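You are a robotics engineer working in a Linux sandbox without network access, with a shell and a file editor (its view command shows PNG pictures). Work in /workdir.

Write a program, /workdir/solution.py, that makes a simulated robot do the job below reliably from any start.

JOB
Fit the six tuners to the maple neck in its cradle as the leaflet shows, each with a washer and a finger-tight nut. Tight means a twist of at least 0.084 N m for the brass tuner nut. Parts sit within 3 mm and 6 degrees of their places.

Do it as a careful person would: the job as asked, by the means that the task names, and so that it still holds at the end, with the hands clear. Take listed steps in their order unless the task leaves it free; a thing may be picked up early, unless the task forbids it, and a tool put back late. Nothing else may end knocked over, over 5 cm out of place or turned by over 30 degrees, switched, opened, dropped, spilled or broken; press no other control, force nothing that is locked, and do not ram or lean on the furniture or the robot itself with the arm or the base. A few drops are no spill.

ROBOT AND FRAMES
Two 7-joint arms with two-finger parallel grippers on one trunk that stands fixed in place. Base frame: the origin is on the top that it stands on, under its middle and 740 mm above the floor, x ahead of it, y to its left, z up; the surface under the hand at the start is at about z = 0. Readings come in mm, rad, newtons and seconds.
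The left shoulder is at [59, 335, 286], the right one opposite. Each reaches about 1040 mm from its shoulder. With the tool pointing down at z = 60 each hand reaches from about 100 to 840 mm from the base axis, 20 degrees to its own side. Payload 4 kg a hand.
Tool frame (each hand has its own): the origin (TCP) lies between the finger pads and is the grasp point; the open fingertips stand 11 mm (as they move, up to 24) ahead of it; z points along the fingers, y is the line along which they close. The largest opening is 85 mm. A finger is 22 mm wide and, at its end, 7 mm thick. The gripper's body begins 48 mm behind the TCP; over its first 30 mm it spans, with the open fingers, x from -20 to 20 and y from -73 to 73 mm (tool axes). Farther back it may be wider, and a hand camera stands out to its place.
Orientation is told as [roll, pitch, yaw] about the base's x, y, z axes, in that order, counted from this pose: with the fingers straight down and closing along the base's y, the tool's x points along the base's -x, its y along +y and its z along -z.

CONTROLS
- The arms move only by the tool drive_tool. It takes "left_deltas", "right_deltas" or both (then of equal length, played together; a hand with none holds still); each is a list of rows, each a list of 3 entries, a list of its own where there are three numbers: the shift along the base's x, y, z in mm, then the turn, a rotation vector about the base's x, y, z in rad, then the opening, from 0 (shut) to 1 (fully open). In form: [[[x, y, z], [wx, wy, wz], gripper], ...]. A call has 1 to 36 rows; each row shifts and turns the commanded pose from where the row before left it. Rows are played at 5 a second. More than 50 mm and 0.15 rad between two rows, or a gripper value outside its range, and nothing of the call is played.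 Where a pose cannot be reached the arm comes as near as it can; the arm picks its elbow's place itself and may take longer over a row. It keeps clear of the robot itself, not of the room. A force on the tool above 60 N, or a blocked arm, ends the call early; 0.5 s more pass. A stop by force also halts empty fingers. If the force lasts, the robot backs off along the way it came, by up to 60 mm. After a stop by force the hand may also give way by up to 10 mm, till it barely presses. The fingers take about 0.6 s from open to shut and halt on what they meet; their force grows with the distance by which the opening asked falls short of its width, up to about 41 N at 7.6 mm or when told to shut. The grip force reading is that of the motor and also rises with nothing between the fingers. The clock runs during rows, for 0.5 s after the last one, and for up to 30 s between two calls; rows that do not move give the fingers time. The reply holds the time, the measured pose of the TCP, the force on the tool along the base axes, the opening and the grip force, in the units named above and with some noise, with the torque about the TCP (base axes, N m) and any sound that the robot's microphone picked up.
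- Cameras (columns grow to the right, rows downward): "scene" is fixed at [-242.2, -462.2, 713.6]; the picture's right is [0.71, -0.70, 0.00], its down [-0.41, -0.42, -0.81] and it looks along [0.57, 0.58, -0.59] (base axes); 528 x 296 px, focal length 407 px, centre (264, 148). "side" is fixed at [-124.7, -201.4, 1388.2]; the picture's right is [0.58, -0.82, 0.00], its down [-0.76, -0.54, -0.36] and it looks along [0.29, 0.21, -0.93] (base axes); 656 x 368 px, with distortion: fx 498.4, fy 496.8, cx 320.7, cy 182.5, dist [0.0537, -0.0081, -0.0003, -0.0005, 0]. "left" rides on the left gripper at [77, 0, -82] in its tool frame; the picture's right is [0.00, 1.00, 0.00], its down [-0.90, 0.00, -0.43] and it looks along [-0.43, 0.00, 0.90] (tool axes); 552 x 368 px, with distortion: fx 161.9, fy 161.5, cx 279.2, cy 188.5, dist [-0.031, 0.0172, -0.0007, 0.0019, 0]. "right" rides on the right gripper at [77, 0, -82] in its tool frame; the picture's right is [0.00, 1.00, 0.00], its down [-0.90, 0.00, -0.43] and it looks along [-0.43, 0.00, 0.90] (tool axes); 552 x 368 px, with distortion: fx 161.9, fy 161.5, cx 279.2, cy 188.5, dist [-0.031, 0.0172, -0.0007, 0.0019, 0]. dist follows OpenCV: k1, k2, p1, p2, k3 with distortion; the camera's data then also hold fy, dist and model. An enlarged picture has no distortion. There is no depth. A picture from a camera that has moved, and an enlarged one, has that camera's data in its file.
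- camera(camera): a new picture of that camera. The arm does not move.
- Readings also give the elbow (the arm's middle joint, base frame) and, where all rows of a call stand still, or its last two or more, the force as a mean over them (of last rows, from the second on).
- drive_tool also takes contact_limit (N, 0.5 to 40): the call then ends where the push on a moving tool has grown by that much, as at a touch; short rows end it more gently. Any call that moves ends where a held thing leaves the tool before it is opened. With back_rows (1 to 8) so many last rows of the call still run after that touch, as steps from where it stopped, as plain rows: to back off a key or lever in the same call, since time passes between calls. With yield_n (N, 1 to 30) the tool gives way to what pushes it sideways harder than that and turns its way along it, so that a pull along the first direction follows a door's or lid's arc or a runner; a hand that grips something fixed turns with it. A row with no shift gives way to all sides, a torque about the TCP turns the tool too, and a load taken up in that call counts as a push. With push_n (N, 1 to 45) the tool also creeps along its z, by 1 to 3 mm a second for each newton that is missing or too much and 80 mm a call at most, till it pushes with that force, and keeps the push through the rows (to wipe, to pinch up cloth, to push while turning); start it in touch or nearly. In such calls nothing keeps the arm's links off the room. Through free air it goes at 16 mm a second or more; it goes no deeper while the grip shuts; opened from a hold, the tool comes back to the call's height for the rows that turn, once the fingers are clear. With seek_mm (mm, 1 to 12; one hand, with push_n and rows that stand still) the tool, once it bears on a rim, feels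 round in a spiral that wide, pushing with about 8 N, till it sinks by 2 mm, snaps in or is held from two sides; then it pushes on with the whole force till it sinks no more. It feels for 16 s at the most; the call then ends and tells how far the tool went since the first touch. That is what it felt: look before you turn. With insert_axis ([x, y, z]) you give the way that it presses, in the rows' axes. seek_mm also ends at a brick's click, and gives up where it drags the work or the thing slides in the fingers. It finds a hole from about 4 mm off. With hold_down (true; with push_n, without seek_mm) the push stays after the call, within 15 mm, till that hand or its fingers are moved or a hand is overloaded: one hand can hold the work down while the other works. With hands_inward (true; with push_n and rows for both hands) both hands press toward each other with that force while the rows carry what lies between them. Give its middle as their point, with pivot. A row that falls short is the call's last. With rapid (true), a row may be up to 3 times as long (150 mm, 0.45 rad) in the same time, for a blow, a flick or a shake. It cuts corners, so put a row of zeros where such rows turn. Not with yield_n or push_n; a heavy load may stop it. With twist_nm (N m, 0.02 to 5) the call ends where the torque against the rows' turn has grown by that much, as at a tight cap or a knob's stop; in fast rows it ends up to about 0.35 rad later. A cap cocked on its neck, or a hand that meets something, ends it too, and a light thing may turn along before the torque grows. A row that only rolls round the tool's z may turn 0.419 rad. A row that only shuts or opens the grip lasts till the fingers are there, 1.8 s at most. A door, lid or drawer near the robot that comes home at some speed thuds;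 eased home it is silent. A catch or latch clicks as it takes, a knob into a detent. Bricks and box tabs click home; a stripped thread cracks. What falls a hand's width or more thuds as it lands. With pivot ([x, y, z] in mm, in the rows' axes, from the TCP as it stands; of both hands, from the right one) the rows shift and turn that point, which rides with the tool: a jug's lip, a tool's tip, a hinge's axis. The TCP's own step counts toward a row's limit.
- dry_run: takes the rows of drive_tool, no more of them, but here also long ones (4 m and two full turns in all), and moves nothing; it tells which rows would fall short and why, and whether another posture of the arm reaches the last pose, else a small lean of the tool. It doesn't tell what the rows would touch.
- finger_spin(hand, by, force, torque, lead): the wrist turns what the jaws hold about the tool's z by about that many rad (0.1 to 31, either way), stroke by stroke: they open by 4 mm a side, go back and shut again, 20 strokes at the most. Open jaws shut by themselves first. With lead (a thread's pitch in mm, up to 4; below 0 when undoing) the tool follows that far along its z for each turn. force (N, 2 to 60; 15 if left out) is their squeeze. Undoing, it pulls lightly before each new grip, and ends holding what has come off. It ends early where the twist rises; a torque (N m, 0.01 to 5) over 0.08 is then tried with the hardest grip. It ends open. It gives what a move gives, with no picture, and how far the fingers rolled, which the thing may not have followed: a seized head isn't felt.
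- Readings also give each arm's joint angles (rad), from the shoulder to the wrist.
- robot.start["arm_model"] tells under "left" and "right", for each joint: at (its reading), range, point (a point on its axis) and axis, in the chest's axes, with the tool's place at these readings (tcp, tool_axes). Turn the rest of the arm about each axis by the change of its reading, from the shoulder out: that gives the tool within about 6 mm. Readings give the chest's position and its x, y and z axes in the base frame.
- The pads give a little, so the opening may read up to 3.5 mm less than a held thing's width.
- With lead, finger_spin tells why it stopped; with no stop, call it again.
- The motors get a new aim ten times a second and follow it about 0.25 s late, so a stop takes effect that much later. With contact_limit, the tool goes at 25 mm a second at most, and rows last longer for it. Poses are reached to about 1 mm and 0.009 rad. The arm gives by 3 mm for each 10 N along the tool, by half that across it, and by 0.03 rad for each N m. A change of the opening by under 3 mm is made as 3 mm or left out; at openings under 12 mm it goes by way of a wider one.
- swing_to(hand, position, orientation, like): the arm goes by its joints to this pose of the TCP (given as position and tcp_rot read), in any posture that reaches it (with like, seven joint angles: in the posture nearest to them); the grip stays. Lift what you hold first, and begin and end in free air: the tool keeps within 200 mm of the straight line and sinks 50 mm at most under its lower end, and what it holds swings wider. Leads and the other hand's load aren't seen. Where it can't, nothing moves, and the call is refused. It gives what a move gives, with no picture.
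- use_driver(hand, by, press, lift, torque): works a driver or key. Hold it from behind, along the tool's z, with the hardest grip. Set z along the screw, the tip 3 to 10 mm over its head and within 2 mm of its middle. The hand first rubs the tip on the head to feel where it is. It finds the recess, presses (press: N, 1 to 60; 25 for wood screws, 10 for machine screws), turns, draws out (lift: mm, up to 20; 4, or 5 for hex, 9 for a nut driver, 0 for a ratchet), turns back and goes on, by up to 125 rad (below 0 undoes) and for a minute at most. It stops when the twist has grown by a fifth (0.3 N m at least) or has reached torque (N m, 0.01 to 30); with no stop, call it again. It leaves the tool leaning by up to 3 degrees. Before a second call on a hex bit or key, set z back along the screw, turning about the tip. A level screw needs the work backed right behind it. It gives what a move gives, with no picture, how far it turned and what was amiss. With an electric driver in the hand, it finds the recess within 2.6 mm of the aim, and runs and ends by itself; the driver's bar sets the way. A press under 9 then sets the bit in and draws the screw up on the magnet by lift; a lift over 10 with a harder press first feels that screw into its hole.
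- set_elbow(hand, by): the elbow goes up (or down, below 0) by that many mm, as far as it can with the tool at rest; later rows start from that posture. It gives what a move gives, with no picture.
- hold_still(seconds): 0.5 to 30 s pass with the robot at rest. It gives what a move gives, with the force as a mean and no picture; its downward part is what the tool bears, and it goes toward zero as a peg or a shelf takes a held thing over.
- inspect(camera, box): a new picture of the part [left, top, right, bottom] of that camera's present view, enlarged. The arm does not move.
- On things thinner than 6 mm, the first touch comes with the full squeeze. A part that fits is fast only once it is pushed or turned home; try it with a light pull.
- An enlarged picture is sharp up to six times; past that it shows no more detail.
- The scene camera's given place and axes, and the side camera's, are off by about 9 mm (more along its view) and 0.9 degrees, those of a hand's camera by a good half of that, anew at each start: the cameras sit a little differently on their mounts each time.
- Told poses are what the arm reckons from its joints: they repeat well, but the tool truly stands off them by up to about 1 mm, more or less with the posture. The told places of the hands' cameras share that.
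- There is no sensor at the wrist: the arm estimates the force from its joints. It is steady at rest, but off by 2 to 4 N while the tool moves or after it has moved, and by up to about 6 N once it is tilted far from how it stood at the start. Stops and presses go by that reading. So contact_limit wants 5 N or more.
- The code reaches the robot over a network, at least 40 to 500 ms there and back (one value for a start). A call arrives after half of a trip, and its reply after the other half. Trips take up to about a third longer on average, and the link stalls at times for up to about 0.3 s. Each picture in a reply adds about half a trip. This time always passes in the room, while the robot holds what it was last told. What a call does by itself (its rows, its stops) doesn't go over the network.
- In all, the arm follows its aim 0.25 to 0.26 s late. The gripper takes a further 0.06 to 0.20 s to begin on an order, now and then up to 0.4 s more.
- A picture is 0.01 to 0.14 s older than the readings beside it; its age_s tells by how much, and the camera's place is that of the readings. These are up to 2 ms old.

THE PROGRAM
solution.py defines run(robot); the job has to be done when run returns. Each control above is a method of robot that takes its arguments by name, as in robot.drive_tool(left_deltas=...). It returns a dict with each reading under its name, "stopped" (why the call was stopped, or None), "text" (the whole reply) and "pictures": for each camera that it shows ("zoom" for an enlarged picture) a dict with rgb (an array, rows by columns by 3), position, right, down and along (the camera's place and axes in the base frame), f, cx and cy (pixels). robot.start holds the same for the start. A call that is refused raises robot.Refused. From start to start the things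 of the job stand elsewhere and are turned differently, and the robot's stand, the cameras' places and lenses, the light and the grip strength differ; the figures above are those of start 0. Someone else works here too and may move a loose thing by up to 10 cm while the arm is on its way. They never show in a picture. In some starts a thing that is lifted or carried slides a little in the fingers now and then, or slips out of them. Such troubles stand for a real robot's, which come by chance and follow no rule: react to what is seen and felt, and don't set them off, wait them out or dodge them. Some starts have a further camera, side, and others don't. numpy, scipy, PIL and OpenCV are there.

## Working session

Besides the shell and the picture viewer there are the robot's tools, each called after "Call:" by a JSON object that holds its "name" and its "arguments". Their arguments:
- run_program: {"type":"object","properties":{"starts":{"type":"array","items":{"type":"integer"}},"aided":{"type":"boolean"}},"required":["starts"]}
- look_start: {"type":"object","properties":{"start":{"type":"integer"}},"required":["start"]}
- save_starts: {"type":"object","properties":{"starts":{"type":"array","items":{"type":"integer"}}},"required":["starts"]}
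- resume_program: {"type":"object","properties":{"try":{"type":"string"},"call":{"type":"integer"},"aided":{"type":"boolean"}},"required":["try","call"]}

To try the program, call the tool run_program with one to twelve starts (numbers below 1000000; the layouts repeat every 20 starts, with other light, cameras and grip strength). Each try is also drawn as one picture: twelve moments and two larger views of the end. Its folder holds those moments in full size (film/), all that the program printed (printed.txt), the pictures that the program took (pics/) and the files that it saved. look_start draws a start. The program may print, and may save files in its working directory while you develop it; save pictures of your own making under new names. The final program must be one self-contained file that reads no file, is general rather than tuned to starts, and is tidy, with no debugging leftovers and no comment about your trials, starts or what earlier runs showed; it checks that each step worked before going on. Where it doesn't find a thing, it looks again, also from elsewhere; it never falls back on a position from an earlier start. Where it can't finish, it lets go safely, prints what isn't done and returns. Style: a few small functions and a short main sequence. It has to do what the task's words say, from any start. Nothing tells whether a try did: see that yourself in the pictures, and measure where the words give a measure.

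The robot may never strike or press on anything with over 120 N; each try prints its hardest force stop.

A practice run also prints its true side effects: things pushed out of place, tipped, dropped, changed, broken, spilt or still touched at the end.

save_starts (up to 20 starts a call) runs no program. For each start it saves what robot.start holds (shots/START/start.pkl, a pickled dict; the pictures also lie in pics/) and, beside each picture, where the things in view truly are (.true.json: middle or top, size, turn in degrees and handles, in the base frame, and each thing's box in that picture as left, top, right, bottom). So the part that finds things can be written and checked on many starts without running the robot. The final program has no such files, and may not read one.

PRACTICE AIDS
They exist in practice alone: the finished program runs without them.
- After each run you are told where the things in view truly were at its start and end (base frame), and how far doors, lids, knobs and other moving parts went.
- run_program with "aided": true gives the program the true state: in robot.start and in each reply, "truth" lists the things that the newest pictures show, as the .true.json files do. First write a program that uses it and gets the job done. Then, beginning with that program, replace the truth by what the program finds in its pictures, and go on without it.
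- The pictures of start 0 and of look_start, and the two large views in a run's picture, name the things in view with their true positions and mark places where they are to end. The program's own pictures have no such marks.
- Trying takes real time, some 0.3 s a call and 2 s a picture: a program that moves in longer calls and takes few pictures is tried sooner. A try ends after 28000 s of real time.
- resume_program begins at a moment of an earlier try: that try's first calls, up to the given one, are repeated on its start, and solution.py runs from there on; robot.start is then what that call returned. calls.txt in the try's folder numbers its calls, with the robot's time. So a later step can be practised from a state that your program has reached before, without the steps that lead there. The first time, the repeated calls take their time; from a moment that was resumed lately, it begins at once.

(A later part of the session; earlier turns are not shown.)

View /workdir/view/a.png

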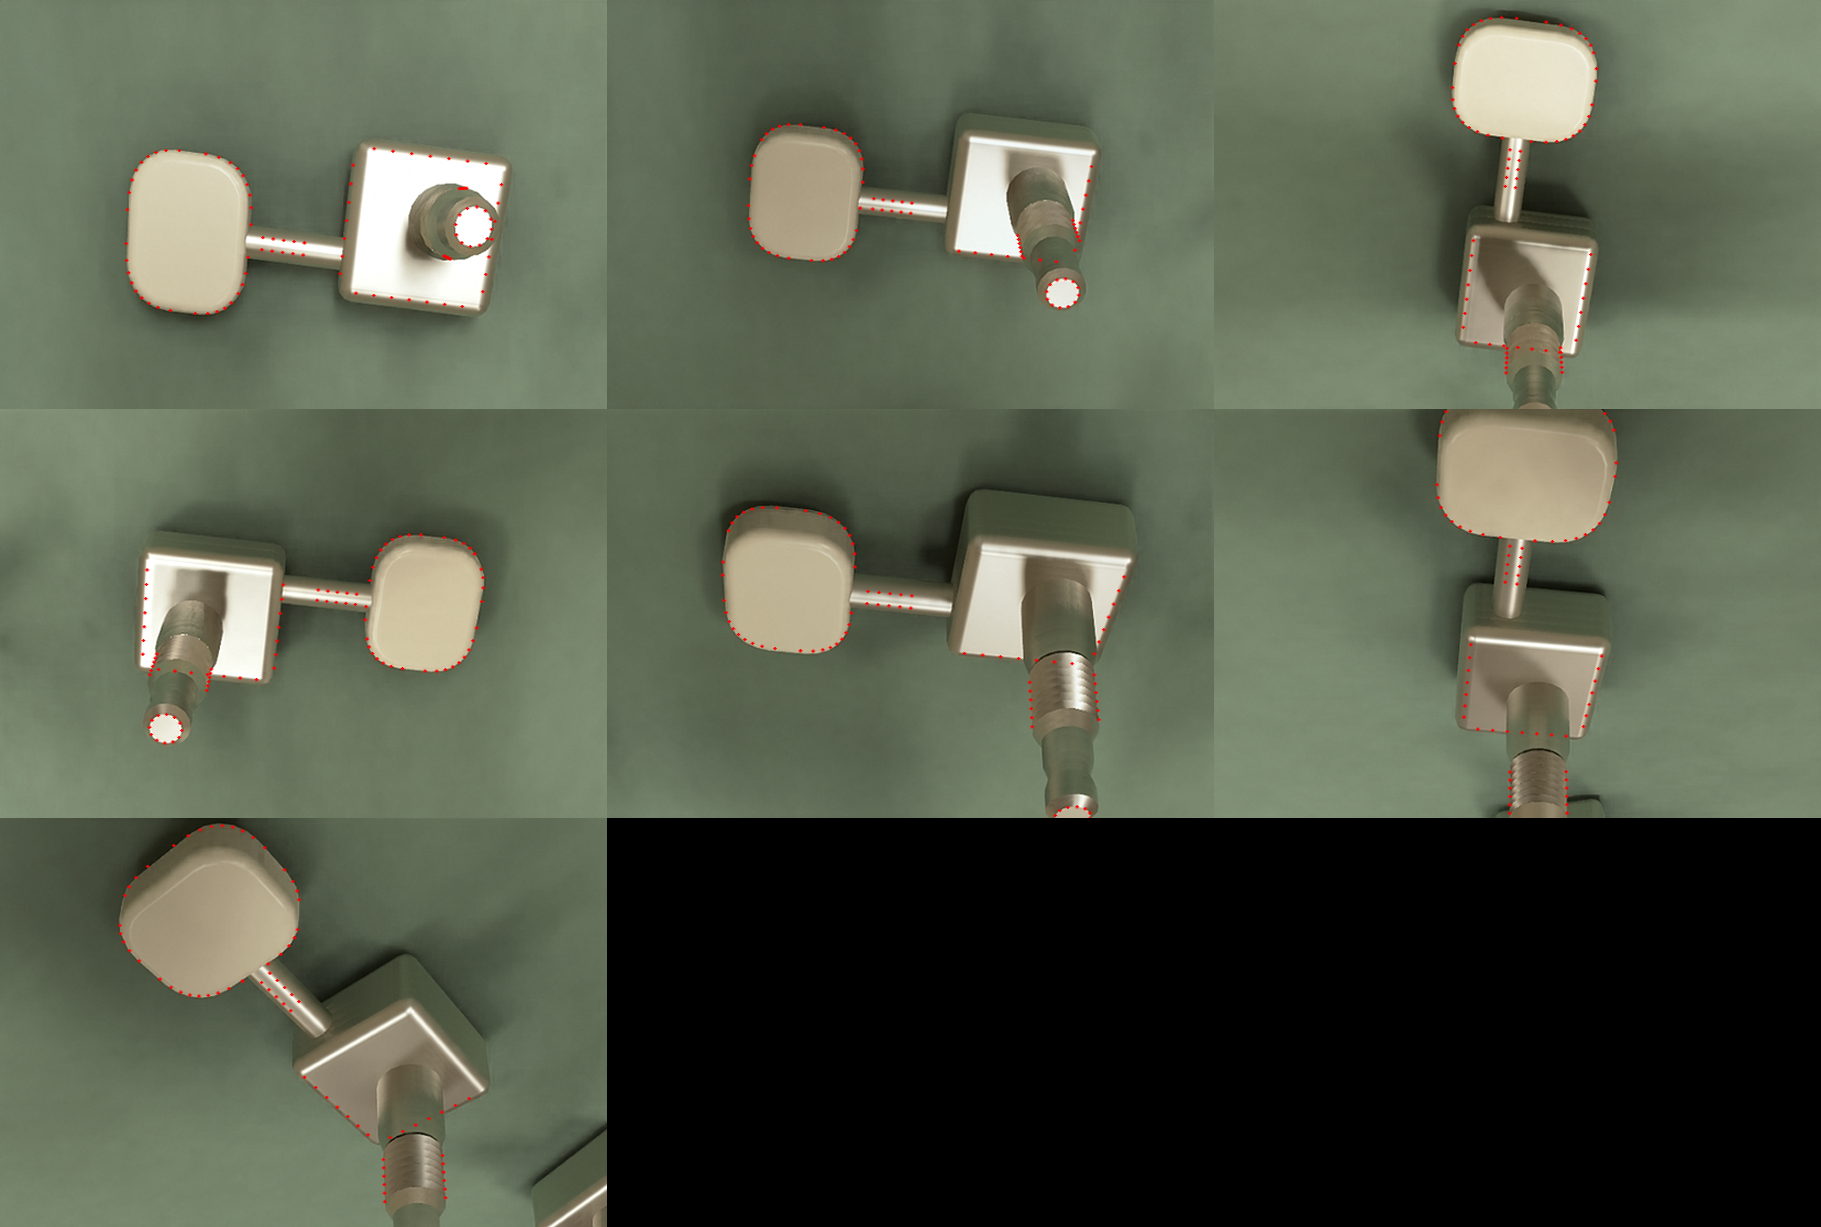

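```bash
cd /workdir; ls dev runs; cat dev/xlib.py
```

```text
dev:
fing.py
fitlib.py
geo.py
logview.py
m1.py
m2.py
mont.py
nestfit.pkl
nestfit.py
xlib.py

runs:
002_start0
003_start0
004_start0
005_start1
005_start11
005_start17
005_start18
005_start3
005_start4
005_start5
005_start7
006_start17
import numpy as np, pickle, cv2, time
from scipy.spatial.transform import Rotation as Rot
np.set_printoptions(precision=3,suppress=True,linewidth=170)
R0=np.diag([-1.,1,-1])
SH={'left':np.array([60.,330]),'right':np.array([60.,-330])}
def wrap(a): return (a+np.pi)%(2*np.pi)-np.pi
def rot(yaw,tilt): return Rot.from_euler('yz',[tilt,yaw]).as_matrix()@R0
class X:
    def __init__(s,robot): s.robot=robot; s.r=robot.start; s.log=[]; s.g={'left':1,'right':1}
    def pose(s,h):
        return np.array(s.r[h+'_position']), Rot.from_euler('xyz',s.r[h+'_tcp_rot']).as_matrix()@R0
    def show(s,h,tag=''):
        r=s.r
        print(tag,'t',r['t'],r[h+'_position'],r[h+'_tcp_rot'],'F',r[h+'_force'],'T',r[h+'_torque'],'w',r[h+'_gripper_width'],r[h+'_finger_force'],'q',r[h+'_joint angles'],'STOP' if r['stopped'] else '',r['stopped'] or '')
        for l in r['text'].split('\n'):
            if not l.startswith(('left_','right_','chest','t:','left joints','right joints')): print('    >>',l)
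    def polar(s,h,p,R):
        w=p-310*R[:,2]; d=w[:2]-SH[h]; az=np.arctan2(d[1],d[0])
        yaw=np.arctan2(-R[0,1],R[1,1]); tilt=np.arctan2(-(R[0,2]*np.cos(yaw)+R[1,2]*np.sin(yaw)),-R[2,2])
        rel=(yaw-az)%(2*np.pi)
        return np.array([np.hypot(*d),az,p[2],rel,tilt])
    def unpolar(s,h,v):
        R=rot(v[1]+v[3],v[4]); w=SH[h]+v[0]*np.array([np.cos(v[1]),np.sin(v[1])])
        return np.r_[w+310*R[:2,2],v[2]],R
    def play(s,h,path,g=None,settle=1,**kw):
        if g is not None: s.g[h]=g
        g=s.g[h]; rows=[]; p0,R=s.pose(h)
        for p,Q in path:
            rows.append([list(p-p0),list(Rot.from_matrix(Q@R.T).as_rotvec()),g]); p0,R=p,Q
        rows+=[[[0,0,0],[0,0,0],g]]*settle
        for i in range(0,len(rows),36): s.r=s.robot.drive_tool(**{h+'_deltas':rows[i:i+36]},**kw)
        s.show(h,'go')
    def travel(s,h,p,yaw,tilt=0,**kw):
        a=s.polar(h,*s.pose(h)); b=s.polar(h,np.array(p,float),rot(yaw,tilt))
        q7=s.r[h+'_joint angles'][6]
        if q7>2 and h=='left' and a[3]>4.5: a[3]-=2*np.pi
        if q7>2 and h=='right' and a[3]<1.8: a[3]+=2*np.pi
        for n in range(1,200):
            path=[s.unpolar(h,a+(b-a)*k/n) for k in range(n+1)]
            if all(np.linalg.norm(u[0]-v[0])<45 and Rot.from_matrix(u[1]@v[1].T).magnitude()<.14 for u,v in zip(path,path[1:])): break
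        s.play(h,path[1:],**kw)
    def go(s,h,p,R=None,step=45,**kw):
        p0,Q=s.pose(h); d=np.array(p)-p0; w=Rot.from_matrix((Q if R is None else R)@Q.T).as_rotvec()
        n=int(max(np.linalg.norm(d)/step,np.linalg.norm(w)/0.14))+1
        s.play(h,[(p0+d*k/n,Rot.from_rotvec(w*k/n).as_matrix()@Q) for k in range(1,n+1)],**kw)
    def grip(s,h,g,n=1):
        s.g[h]=g; s.r=s.robot.drive_tool(**{h+'_deltas':[[[0,0,0],[0,0,0],g]]*n}); s.show(h,'grip')
    def still(s,h,t=.5): s.r=s.robot.hold_still(seconds=t); s.show(h,'still')
    def full(s,h,tag=''):
        r=s.robot.camera(camera=h); s.log.append((tag,h,dict(s.r,pictures=None),r['pictures'][h])); return r['pictures'][h]
    def zoom(s,h,box,tag=''):
        r=s.robot.inspect(camera=h,box=[int(b) for b in box]); s.log.append((tag,h,dict(s.r,pictures=None),r['pictures']['zoom'])); s.last=r; return r['pictures']['zoom']
    def zoom_at(s,h,P,w=92,tag=''):
        p,R=s.pose(h)
        c=p+R@[77,0,-82]; q=np.array([[0,1,0],[-.903,0,-.43],[-.43,0,.903]])@(R.T@(np.array(P)-c))
        u=279+162*q[0]/q[2]; v=188+162*q[1]/q[2]
        u=np.clip(u,w/2,552-w/2); v=np.clip(v,w/3,368-w/3)
        return s.zoom(h,[u-w/2,v-w/3,u+w/2,v+w/3],tag)
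    def save(s): pickle.dump(s.log,open('log.pkl','wb'))
```

```bash
cd /workdir; cat dev/geo.py dev/fitlib.py dev/nestfit.py dev/m1.py dev/m2.py dev/logview.py dev/mont.py
```

```text
import numpy as np, cv2, pickle, json
def axes(p): return np.array([p['right'],p['down'],p['along']],float)
def project(p,P):
    q=(np.asarray(P,float)-p['position'])@axes(p).T
    x,y=q[...,0]/q[...,2],q[...,1]/q[...,2]
    if 'dist' in p:
        k1,k2,p1,p2,k3=p['dist']; r2=x*x+y*y; s=1+k1*r2+k2*r2*r2+k3*r2**3
        x,y=x*s+2*p1*x*y+p2*(r2+2*x*x),y*s+p1*(r2+2*y*y)+2*p2*x*y
    return np.stack([p['f']*x+p['cx'],p.get('fy',p['f'])*y+p['cy']],-1),q[...,2]
def ortho(p,x0,x1,y0,y1,z,res):
    # picture with up=+x, left=+y
    X,Y=np.meshgrid(np.arange(x1,x0,-res),np.arange(y1,y0,-res),indexing='ij')
    uv,d=project(p,np.stack([X,Y,np.full_like(X,z)],-1))
    uv[d<1]=-99
    return cv2.remap(p['rgb'],uv[...,0].astype('f4')-.5,uv[...,1].astype('f4')-.5,cv2.INTER_LINEAR),X,Y
def truth(s):
    seen={}
    for c in ['scene','side','left','right']:
        try: d=json.load(open(f'/workdir/shots/{s}/pics/000_{c}.true.json'))
        except: continue
        for t in d['things']: seen[(t['name'],tuple(t['centre']))]=t
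    return list(seen.values())
def start(s): return pickle.load(open(f'/workdir/shots/{s}/start.pkl','rb'))
def grid(p,x0,x1,y0,y1,z,res=0.125,step=10):
    im,X,Y=ortho(p,float(x0),x1,float(y0),y1,z,res); im=im[...,::-1].copy()
    for x in range(int(np.ceil(x0/step))*step,int(x1),step):
        r=int((x1-x)/res); cv2.line(im,(0,r),(12,r),(0,255,255),1); cv2.putText(im,str(x),(14,r+4),0,.35,(0,255,255),1)
        for y in range(int(np.ceil(y0/step))*step,int(y1),step): cv2.circle(im,(int((y1-y)/res),r),1,(0,0,255),-1)
    for y in range(int(np.ceil(y0/step))*step,int(y1),step):
        c=int((y1-y)/res); cv2.line(im,(c,0),(c,12),(0,255,255),1); cv2.putText(im,str(y),(c-10,24),0,.35,(0,255,255),1)
    return im
def log(run): return pickle.load(open(f'/workdir/runs/{run}/log.pkl','rb'))
from geo import *
from scipy.spatial.transform import Rotation as Rot
from scipy.optimize import least_squares
from scipy.ndimage import map_coordinates
np.set_printoptions(precision=3,suppress=True,linewidth=170)
R0=np.diag([-1.,1,-1])
def corrected(p,d):
    """d: shift (camera axes), rotvec (camera axes, in 0.01 rad)"""
    A=axes(p); u,_,vt=np.linalg.svd(A); A=u@vt
    q=dict(p); q['position']=p['position']+A.T@d[:3]
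    B=Rot.from_rotvec(d[3:6]*.01).as_matrix().T@A
    q['right'],q['down'],q['along']=B; return q
def seg(poly,step=2.,closed=True,n=None):
    poly=np.asarray(poly,float); P=[];T=[]
    for i in range(len(poly)-(0 if closed else 1)):
        a,b=poly[i],poly[(i+1)%len(poly)]; k=n[i] if n is not None else max(1,int(np.linalg.norm(b-a)/step))
        for t in (np.arange(k)+1)/(k+1): P.append(a+(b-a)*t); T.append((b-a)/np.linalg.norm(b-a))
    return np.array(P),np.array(T)
def edges(p,feat,P,T,r,signed=True):
    uv,_=project(p,P); uv2,_=project(p,P+T*.1); t=uv2-uv; t/=np.linalg.norm(t,axis=1)[:,None]
    n=np.c_[-t[:,1],t[:,0]]
    s=np.arange(-r-1,r+1.01,.5)
    prof=0
    for o in (-1.5,0,1.5):
        q=uv[:,None]+n[:,None]*s[None,:,None]+o*t[:,None]-.5
        prof=prof+cv2.remap(feat,q[...,0].astype('f4'),q[...,1].astype('f4'),cv2.INTER_LINEAR,borderMode=cv2.BORDER_REPLICATE)/3
    g=prof[:,:-2]-prof[:,2:]
    if g.ndim==3: g=np.linalg.norm(g,axis=2)
    elif not signed: g=abs(g)
    k=np.clip((g*np.exp(-.3*(s[1:-1]/r)**2)).argmax(1),2,g.shape[1]-3); i=np.arange(len(k))
    w=np.stack([np.maximum(g[i,k+j]-.3*g[i,k],0) for j in range(-2,3)],1)+1e-9
    off=s[1:-1][k]+.5*(w@np.arange(-2,3))/w.sum(1)
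    H,W=feat.shape[:2]
    ok=(uv[:,0]>r+2)&(uv[:,0]<W-r-2)&(uv[:,1]>r+2)&(uv[:,1]<H-r-2)
    return uv+n*off[:,None],n,g[i,k]*ok
def place(P,x):
    c,s=np.cos(x[3]),np.sin(x[3]); R=np.array([[c,-s,0],[s,c,0],[0,0,1]])
    return P@R.T+x[:3],R
def draw(p,P,q=None,scale=2):
    im=cv2.resize(p['rgb'][...,::-1],None,fx=scale,fy=scale,interpolation=cv2.INTER_CUBIC)
    for u in project(p,P)[0]:
        if np.all(abs(u)<3000): cv2.circle(im,(int(u[0]*scale*16-8),int(u[1]*scale*16-8)),16,(0,0,255),-1,cv2.LINE_AA,4)
    if q is not None:
        for u in q: cv2.circle(im,(int(u[0]*scale*16-8),int(u[1]*scale*16-8)),12,(0,255,0),-1,cv2.LINE_AA,4)
    return im
import sys; sys.path.insert(0,'dev')
from fitlib import *
from mont import mont
def outline(g):
    pitch,row,w,l,so,sw,hx,y0,y1=g
    pts=[(hx,y0)];n=[]
    for k in(-1,0,1):
        y=k*pitch
        pts+=[(hx,y-so-sw/2),(row+l/2,y-so-sw/2),(row+l/2,y-w/2),(row-l/2,y-w/2),(row-l/2,y+w/2),(row+l/2,y+w/2),(row+l/2,y-so+sw/2),(hx,y-so+sw/2)]
        n+=[5,1,0,4,4,4,2,1]
    pts+=[(hx,y1)]; n+=[5]
    pts=pts+[(-a,b) for a,b in pts[::-1]]; n=n+[10]+n[::-1]+[10]
    return np.array([(a,b,0) for a,b in pts]),n
def model(g):
    o,n=outline(g); return seg(o,n=n)
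def blue(p):
    c=p['rgb']*p['gain']; return ((c[...,2]-.4*c[...,0])/100).astype('f4')
G=np.array([42,24,22.1,23.2,4.5,7,43.3,-67.5,69.4])
def gain(p):
    c=p['rgb'].reshape(-1,3).astype(float); m=(c[:,1]>c[:,0]*1.02)&(c[:,1]>c[:,2]*1.05)&(c[:,1]>60)
    return np.array([120,142,112])/np.median(c[m],0)
def coarse(p,N):
    q=dict(p,rgb=blue(p)+.29); im,X,Y=ortho(q,N[0]-70,N[0]+70,N[1]-100,N[1]+100,20,.5)
    o=outline(G)[0]; t=np.zeros((200,300),'f4'); cv2.fillPoly(t,[np.c_[150-o[:,1]*2,100-o[:,0]*2].astype('i4')],1)
    r=cv2.matchTemplate(im,t,cv2.TM_CCOEFF_NORMED); _,m,_,(c,rr)=cv2.minMaxLoc(r)
    return np.array([X[rr+100,0],Y[0,c+150],18,0]),m
def single(p,x):
    P,T=model(G); v=np.r_[x[:3],0,0,0]; f=blue(p); k=p['f']/np.linalg.norm(p['position']-x[:3])
    for r in (5*k,4*k,3*k,3*k,2*k,k,3,3):
        R=Rot.from_rotvec(v[3:]*.01).as_matrix(); q,n,s=edges(p,f,P@R.T+v[:3],T@R.T,r)
        def res(v):
            return np.r_[((project(p,P@Rot.from_rotvec(v[3:]*.01).as_matrix().T+v[:3])[0]-q)*n).sum(1)[s>.12],v[3:5]*(.3 if r>3 else .01)]
        sol=least_squares(res,v,loss='cauchy',f_scale=max(.3,r/6),max_nfev=20); v=sol.x
    return v,(q,n,s),np.median(abs(sol.fun))
if __name__=='__main__':
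  out={}
  for run in ['005_start%d'%s for s in (11,3,5,7,4,18,1,17)]:
    L=log(run); N=[float(a) for a in open(f'runs/{run}/printed.txt').read().split('[')[1].split(']')[0].split()]
    for h in('left','right'):
        V=[]
        for e in L:
            if e[0]=='nest' and e[1]==h:
                e[3]['gain']=gain([a for a in L if a[0]=='open' and a[1]==h][0][3]); x,m=coarse(e[3],N); v,E,md=single(e[3],x)
                if md<.4 and (E[2]>.12).sum()>70: V.append((e[3],v,E))
                
        if not V: continue
        def unpack(v): return v[:9],v[9:13],v[13:19],v[19:].reshape(-1,6)
        def res(v):
            g,x,d,J=unpack(v); W,R=place(model(g)[0],x); out=[]
            for (p,_,(q,n,s)),j in zip(V,J):
                e=((project(corrected(p,d+j),W)[0]-q)*n).sum(1)[s>.12]
                out.append(e/np.sqrt(1+(e/sc)**2)*2)
            return np.concatenate(out+[(J/[.35,.35,.35,.15,.15,.15]).ravel(),d/[9,9,20,2,2,2],[(g[0]-42)*100,(x[2]-20)*20]])
        v=np.r_[G,np.mean([a[1][:3] for a in V],0),0,np.zeros(6+6*len(V))]
        for sc in (1e3,.4):
            sol=least_squares(res,v,max_nfev=20); v=sol.x
        g,x,d,J=unpack(v); sd=np.sqrt(np.diag(np.linalg.inv(sol.jac.T@sol.jac)))
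        print(run,h,len(V),'g',g,'+-%.2f'%sd[0],'\n    x',x,'+-%.2f'%sd[11],'d',d,'J',J.std(0),flush=True)
        out[run,h]=(g,x,d,[(V[i][0],V[i][2]) for i in range(len(V))])
  pickle.dump(out,open('dev/nestfit.pkl','wb'))
import sys; sys.path.insert(0,'dev')
from nestfit import *
L=log('006_start17'); O=pickle.load(open('dev/nestfit.pkl','rb')); d=O['005_start17','left'][2]
gn=gain(L[0][3])
for e in L: e[3]['gain']=gn
C=[corrected(e[3],d) for e in L]
if __name__=='__main__':
    import nestfit; nestfit.G[:]=[42,24,22,23,4.5,6.8,43.05,-67.55,69.55]
    for e,p in zip(L,C):
        if e[0] in('nest','step'):
            v,E,md=single(p,np.array([206.2,545.4,20])); print(e[0],e[2]['left_position'],e[3]['position'],v,round(md,2))
    mont([grid(C[i],245,315,745,790,z,.1,5) for i,z in((24,10),(27,10),(28,10),(29,10))],'view/a.png',4,1)
import sys; sys.path.insert(0,'dev')
from m1 import *
def circle(c,r,z,n=20):
    a=np.arange(n)*2*np.pi/n
    return np.c_[c[0]+r*np.cos(a),c[1]+r*np.sin(a),np.full(n,z)],np.c_[-np.sin(a),np.cos(a),0*a]
def superel(c,a,b,e,n=36):
    t=(np.arange(n)+.5)*2*np.pi/n
    f=lambda t:np.c_[c[0]+a*np.sign(np.cos(t))*abs(np.cos(t))**(2/e),c[1]+b*np.sign(np.sin(t))*abs(np.sin(t))**(2/e),0*t]
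    T=f(t+1e-4)-f(t-1e-4); return f(t),T/np.linalg.norm(T,axis=1)[:,None]
def pfit(model,g0,x0,views,names,radii=(12,8,5,3,3),fixz=True,out='view/a.png',thr=12):
    v=np.r_[g0,x0,np.zeros(3*len(views))]; k=len(g0)
    def pts(v,i):
        x=v[k:k+4].copy(); x[:3]+=v[k+4+3*i:k+7+3*i]; R=place(np.zeros(3),x)[1]
        P,T=model(v[:k],R.T@(views[i]['position']-x0[:3])); return place(P,x)[0],T@R.T
    for r in radii:
        E=[edges(p,p['rgb'].astype('f4'),*pts(v,i),r) for i,p in enumerate(views)]
        def res(v):
            o=[]
            for i,(p,(q,n,s)) in enumerate(zip(views,E)):
                e=((project(p,pts(v,i)[0])[0]-q)*n).sum(1)[s>thr]; sc=max(.6,r/5); o.append(e/np.sqrt(1+(e/sc)**2)/sc)
            return np.concatenate(o+[v[k+4:]/.15,(v[:k]-g0)*.2,[(v[k+2]-x0[2])*(100 if fixz else 0)]])
        v=least_squares(res,v,max_nfev=20).x
    print(dict(zip(names.split(),np.round(v[:k],2).tolist())),v[k:k+4])
    mont([draw(p,pts(v,i)[0],None,1.1) for i,p in enumerate(views)],out,3,1)
    return v
def tuner(g,eye):
    hx,hy,ha,hb,hz,kx,ky,ka,kb,ke,kt,kbot,pr,pz,sr,sz,by=g
    A,TA=seg([(hx+ha,hy-hb,hz),(hx+ha,hy+hb,hz),(hx-ha,hy+hb,hz),(hx-ha,hy-hb,hz)],n=[7]*4)
    far=((eye-A)*np.c_[TA[:,1],-TA[:,0],0*TA[:,0]]).sum(1)<8
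    far=((eye-A0)*np.c_[TA[:,1],-TA[:,0],0*TA[:,0]]).sum(1)<8
    K,TK=superel((kx,ky),ka,kb,ke); near=((eye-K0)*np.c_[TK0[:,1],-TK0[:,0],0*TK0[:,0]]).sum(1)>0
    K[:,2]=np.where(near,kbot,kt)
    S,TS=seg([(17,ky,sz),(26,ky,sz)],closed=False,n=[5]); side=np.cross([1,0,0],eye-[20,4,6]); side/=np.linalg.norm(side)
    Q,TQ=circle((0,0),pr,pz,12)
    B,TB=seg([(0,0,23),(0,0,33)],closed=False,n=[6]); sd=np.cross([0,0,1],eye); sd/=np.linalg.norm(sd)
    return np.vstack([A[far],K,S+sr*side,S-sr*side,Q,B+by*sd,B-by*sd]),np.vstack([TA[far],TK,TS,TS,TQ,TB,TB])
g0=np.array([2.3,1,10.5,10,10.5,35,5.5,8,10,3.2,9,4,2,44.5,1.8,6,4])
A0=seg([(12.8,-9,10),(12.8,11,10),(-8.2,11,10),(-8.2,-9,10)],n=[7]*4)[0]; K0,TK0=superel((35,5.5),8,10,3.2)
if __name__=='__main__':
    pfit(tuner,g0,np.array([260,764.5,0,-.12]),C[24:31],'hx hy ha hb hz kx ky ka kb ke kt kbot pr pz sr sz br',(14,10,8,5,3,3))
import sys,pickle,cv2
sys.path.insert(0,'/workdir/dev')
from mont import mont
def view(run,sel,out,cols=3,scale=1.0):
    L=pickle.load(open(f'/workdir/runs/{run}/log.pkl','rb'))
    ims=[]
    for i,e in enumerate(L):
        if sel is None or i in sel or e[0] in sel:
            im=e[3]['rgb'][...,::-1].copy(); cv2.putText(im,f'{i} {e[0]} {e[1]}',(3,12),0,.45,(0,255,255),1); ims.append(im)
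    mont(ims,out,cols,scale)
if __name__=='__main__':
    sel=[int(a) if a.isdigit() else a for a in sys.argv[5:]] or None
    view(sys.argv[1],sel,sys.argv[2],int(sys.argv[3]),float(sys.argv[4]))
import sys,cv2,numpy as np
def mont(files,out,cols=2,scale=1.0,labels=True):
    ims=[]
    for f in files:
        im=cv2.imread(f) if isinstance(f,str) else f
        if im is None: im=np.zeros((100,100,3),np.uint8)
        im=cv2.resize(im,None,fx=scale,fy=scale,interpolation=cv2.INTER_CUBIC if scale>1 else cv2.INTER_AREA)
        if labels and isinstance(f,str): cv2.putText(im,f[-34:],(3,12),0,0.4,(0,255,255),1)
        ims.append(im)
    h=max(i.shape[0] for i in ims);w=max(i.shape[1] for i in ims)
    rows=(len(ims)+cols-1)//cols
    M=np.zeros((rows*h,cols*w,3),np.uint8)
    for k,i in enumerate(ims): M[k//cols*h:k//cols*h+i.shape[0],k%cols*w:k%cols*w+i.shape[1]]=i
    cv2.imwrite(out,M)
if __name__=='__main__':
    mont(sys.argv[4:],sys.argv[1],int(sys.argv[2]),float(sys.argv[3]))
```

```bash
cd /workdir; python3 dev/logview.py 006_start17 view/a.png 3 1.0 31 32 33 34 35 36 37 38 39; python3 dev/logview.py 006_start17 view/b.png 3 1.0 40 41 42 43 44 45 24 27 29; cat dev/fing.py; cat solution.py | tail -50
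```

```text
import sys; sys.path.insert(0,'dev')
from fitlib import *
from mont import mont
O=pickle.load(open('dev/nestfit.pkl','rb'))
def toolcam(L,h,p,d):
    # mean told mount
    ps=[];As=[]
    for e in L:
        if e[1]==h and e[0] in('nest','open','shut','part'):
            R=Rot.from_euler('xyz',e[2][h+'_tcp_rot']).as_matrix()@R0
            ps.append(R.T@(e[3]['position']-e[2][h+'_position'])); As.append(axes(e[3])@R)
    A=np.mean(As,0); q=dict(p,position=np.mean(ps,0),right=A[0],down=A[1],along=A[2])
    return corrected(q,d),q
def plane(p,x,y0,y1,z0,z1,res):
    Z,Y=np.meshgrid(np.arange(z1,z0,-res),np.arange(y0,y1,res),indexing='ij')
    uv,_=project(p,np.stack([np.full_like(Y,x),Y,Z],-1))
    im=cv2.remap(p['rgb'],uv[...,0].astype('f4')-.5,uv[...,1].astype('f4')-.5,cv2.INTER_CUBIC)[...,::-1]
    im=(255*(im/255)**.6).astype('u1').copy()
    for z in range(int(z0)//5*5,int(z1),5):
        r=int((z1-z)/res); cv2.putText(im,str(z),(0,r+4),0,.35,(0,255,255),1)
        for y in range(int(y0)//5*5,int(y1),5): cv2.circle(im,(int((y-y0)/res),r),1,(0,0,255),-1)
    for y in range(int(y0)//10*10,int(y1),10): cv2.putText(im,str(y),(int((y-y0)/res)-6,10),0,.35,(0,255,255),1)
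    return im
D=[]
for (run,h),(g,x,d,V) in O.items():
    if len(V)<7: continue
    L=log(run); E={}
    for e in L:
        if e[1]==h and e[0] in('open','shut','part'): E[e[0]]=(*toolcam(L,h,e[3],d),e[2][h+'_gripper_width'])
    D.append((run,h,E))
if __name__=='__main__':
    for run,h,E in D: print(run,h,E['shut'][0]['position'],E['shut'][1]['position'],E['shut'][0]['along'],[E[k][2] for k in E])
    mont([plane(E['shut'][0],11.,-22,22.,-20,32.,.1) for _,_,E in D],'view/a.png',4,1)
    mont([plane(E['open'][0],11.,-62,62.,-75,20.,.13) for _,_,E in D[:2]],'view/b.png',2,1)
        n=int(max(np.linalg.norm(d)/step,np.linalg.norm(w)/0.14))+1
        s.play(h,[(p0+d*k/n,Rot.from_rotvec(w*k/n).as_matrix()@Q) for k in range(1,n+1)],**kw)
    def grip(s,h,g,n=1):
        s.g[h]=g; s.r=s.robot.drive_tool(**{h+'_deltas':[[[0,0,0],[0,0,0],g]]*n}); s.show(h,'grip')
    def still(s,h,t=.5): s.r=s.robot.hold_still(seconds=t); s.show(h,'still')
    def full(s,h,tag=''):
        r=s.robot.camera(camera=h); s.log.append((tag,h,dict(s.r,pictures=None),r['pictures'][h])); return r['pictures'][h]
    def zoom(s,h,box,tag=''):
        r=s.robot.inspect(camera=h,box=[int(b) for b in box]); s.log.append((tag,h,dict(s.r,pictures=None),r['pictures']['zoom'])); s.last=r; return r['pictures']['zoom']
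    def zoom_at(s,h,P,w=92,tag=''):
        p,R=s.pose(h)
        c=p+R@[77,0,-82]; q=np.array([[0,1,0],[-.903,0,-.43],[-.43,0,.903]])@(R.T@(np.array(P)-c))
        u=279+162*q[0]/q[2]; v=188+162*q[1]/q[2]
        u=np.clip(u,w/2,552-w/2); v=np.clip(v,w/3,368-w/3)
        return s.zoom(h,[u-w/2,v-w/3,u+w/2,v+w/3],tag)
    def save(s): pickle.dump(s.log,open('log.pkl','wb'))
def run(robot):
    x=X(robot); L='left'; R='right'; d=np.radians
    x.show=lambda h,t='':(print(x.r['text'].split('\n')[-1][:200]) if 'reach' in x.r['text'] or x.r['stopped'] else None)
    N=np.array([206,545,20.])
    x.travel(R,[290,-480,250],d(-90))
    x.travel(L,[260,720,200],d(270)); x.still(L)
    x.zoom(L,[160,180,400,340],'open'); x.zoom(R,[160,180,400,340],'open')
    def view(P,p,yaw,tilt,size,tag):
        p=np.array(P)+p; Rm=rot(d(yaw),d(tilt)); v=x.polar(L,p,Rm)
        if not 255<v[0]<705 or not .35<v[3]<5.9: print('skip',tag,p,yaw,v); return
        c=p+Rm@[77,0,-82]; q=np.array([[0,1,0],[-.903,0,-.43],[-.43,0,.903]])@(Rm.T@(P-c))
        x.travel(L,p,d(yaw),d(tilt)); x.still(L)
        x.zoom_at(L,P,min(450,max(92,162*size/q[2])),tag)
    for p,yaw in (((0,70,90),90),((100,100,250),135),((-60,30,100),180),((80,-40,120),270),((70,30,90),0+350)): view(N,p,yaw,0,190,'nest')
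    view(N,(0,70,70),90,0,150,'nest')
    for ax in (0,1):
        for k in range(8):
            dd=[0,0,0]; dd[ax]=.2
            x.r=robot.drive_tool(left_deltas=[[dd,[0,0,0],1],[[0,0,0],[0,0,0],1]]); x.zoom_at(L,N,150,'step')
    x.go(L,N+[0,70,150])
    # tuner at 278,766
    T=np.array([278,766,15.])
    for p,yaw,tilt in (((0,75,70),90,0),((0,20,60),90,0),((-20,0,60),180,0),((0,-20,60),270,0),((0,20,70),90,-35),((-20,0,70),180,-35),((-15,15,70),135,-35)): view(T,p,yaw,tilt,75,'tuner')
    x.travel(L,T+[0,0,150],d(180))
    H=np.array([417,540,14.])
    for p,yaw,tilt in (((0,60,100),90,0),((0,-50,100),270,0),((-70,40,100),170,0),((-20,60,100),90,-30),((-50,40,100),20+40,-30)): view(H,p,yaw,tilt,170,'head')
    x.travel(L,[340,520,200],d(90))
    for y in (420,300,180,60): view([417,y,30.],(-60,0,140),350 if y<350 else 90,0,230,'neck')
    view([417,300,30.],(-60,0,330),330,0,800,'neck')
    W=np.array([330,345,22.])
    for p,yaw,tilt in (((0,60,70),90,0),((0,-20,60),270,0),((20,0,60),330,0),((0,-20,60),270,-35),((0,20,60),90,-35)): view(W,p,yaw,tilt,110,'peg')
    x.travel(L,[330,200,200],d(270))
    for p,yaw,tilt in (((0,-60,100),270,0),((50,0,100),330-50,-25),((-20,10,100),90,-25)): view([206,30,30.],p,yaw,tilt,130,'heel')
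    x.save()
```

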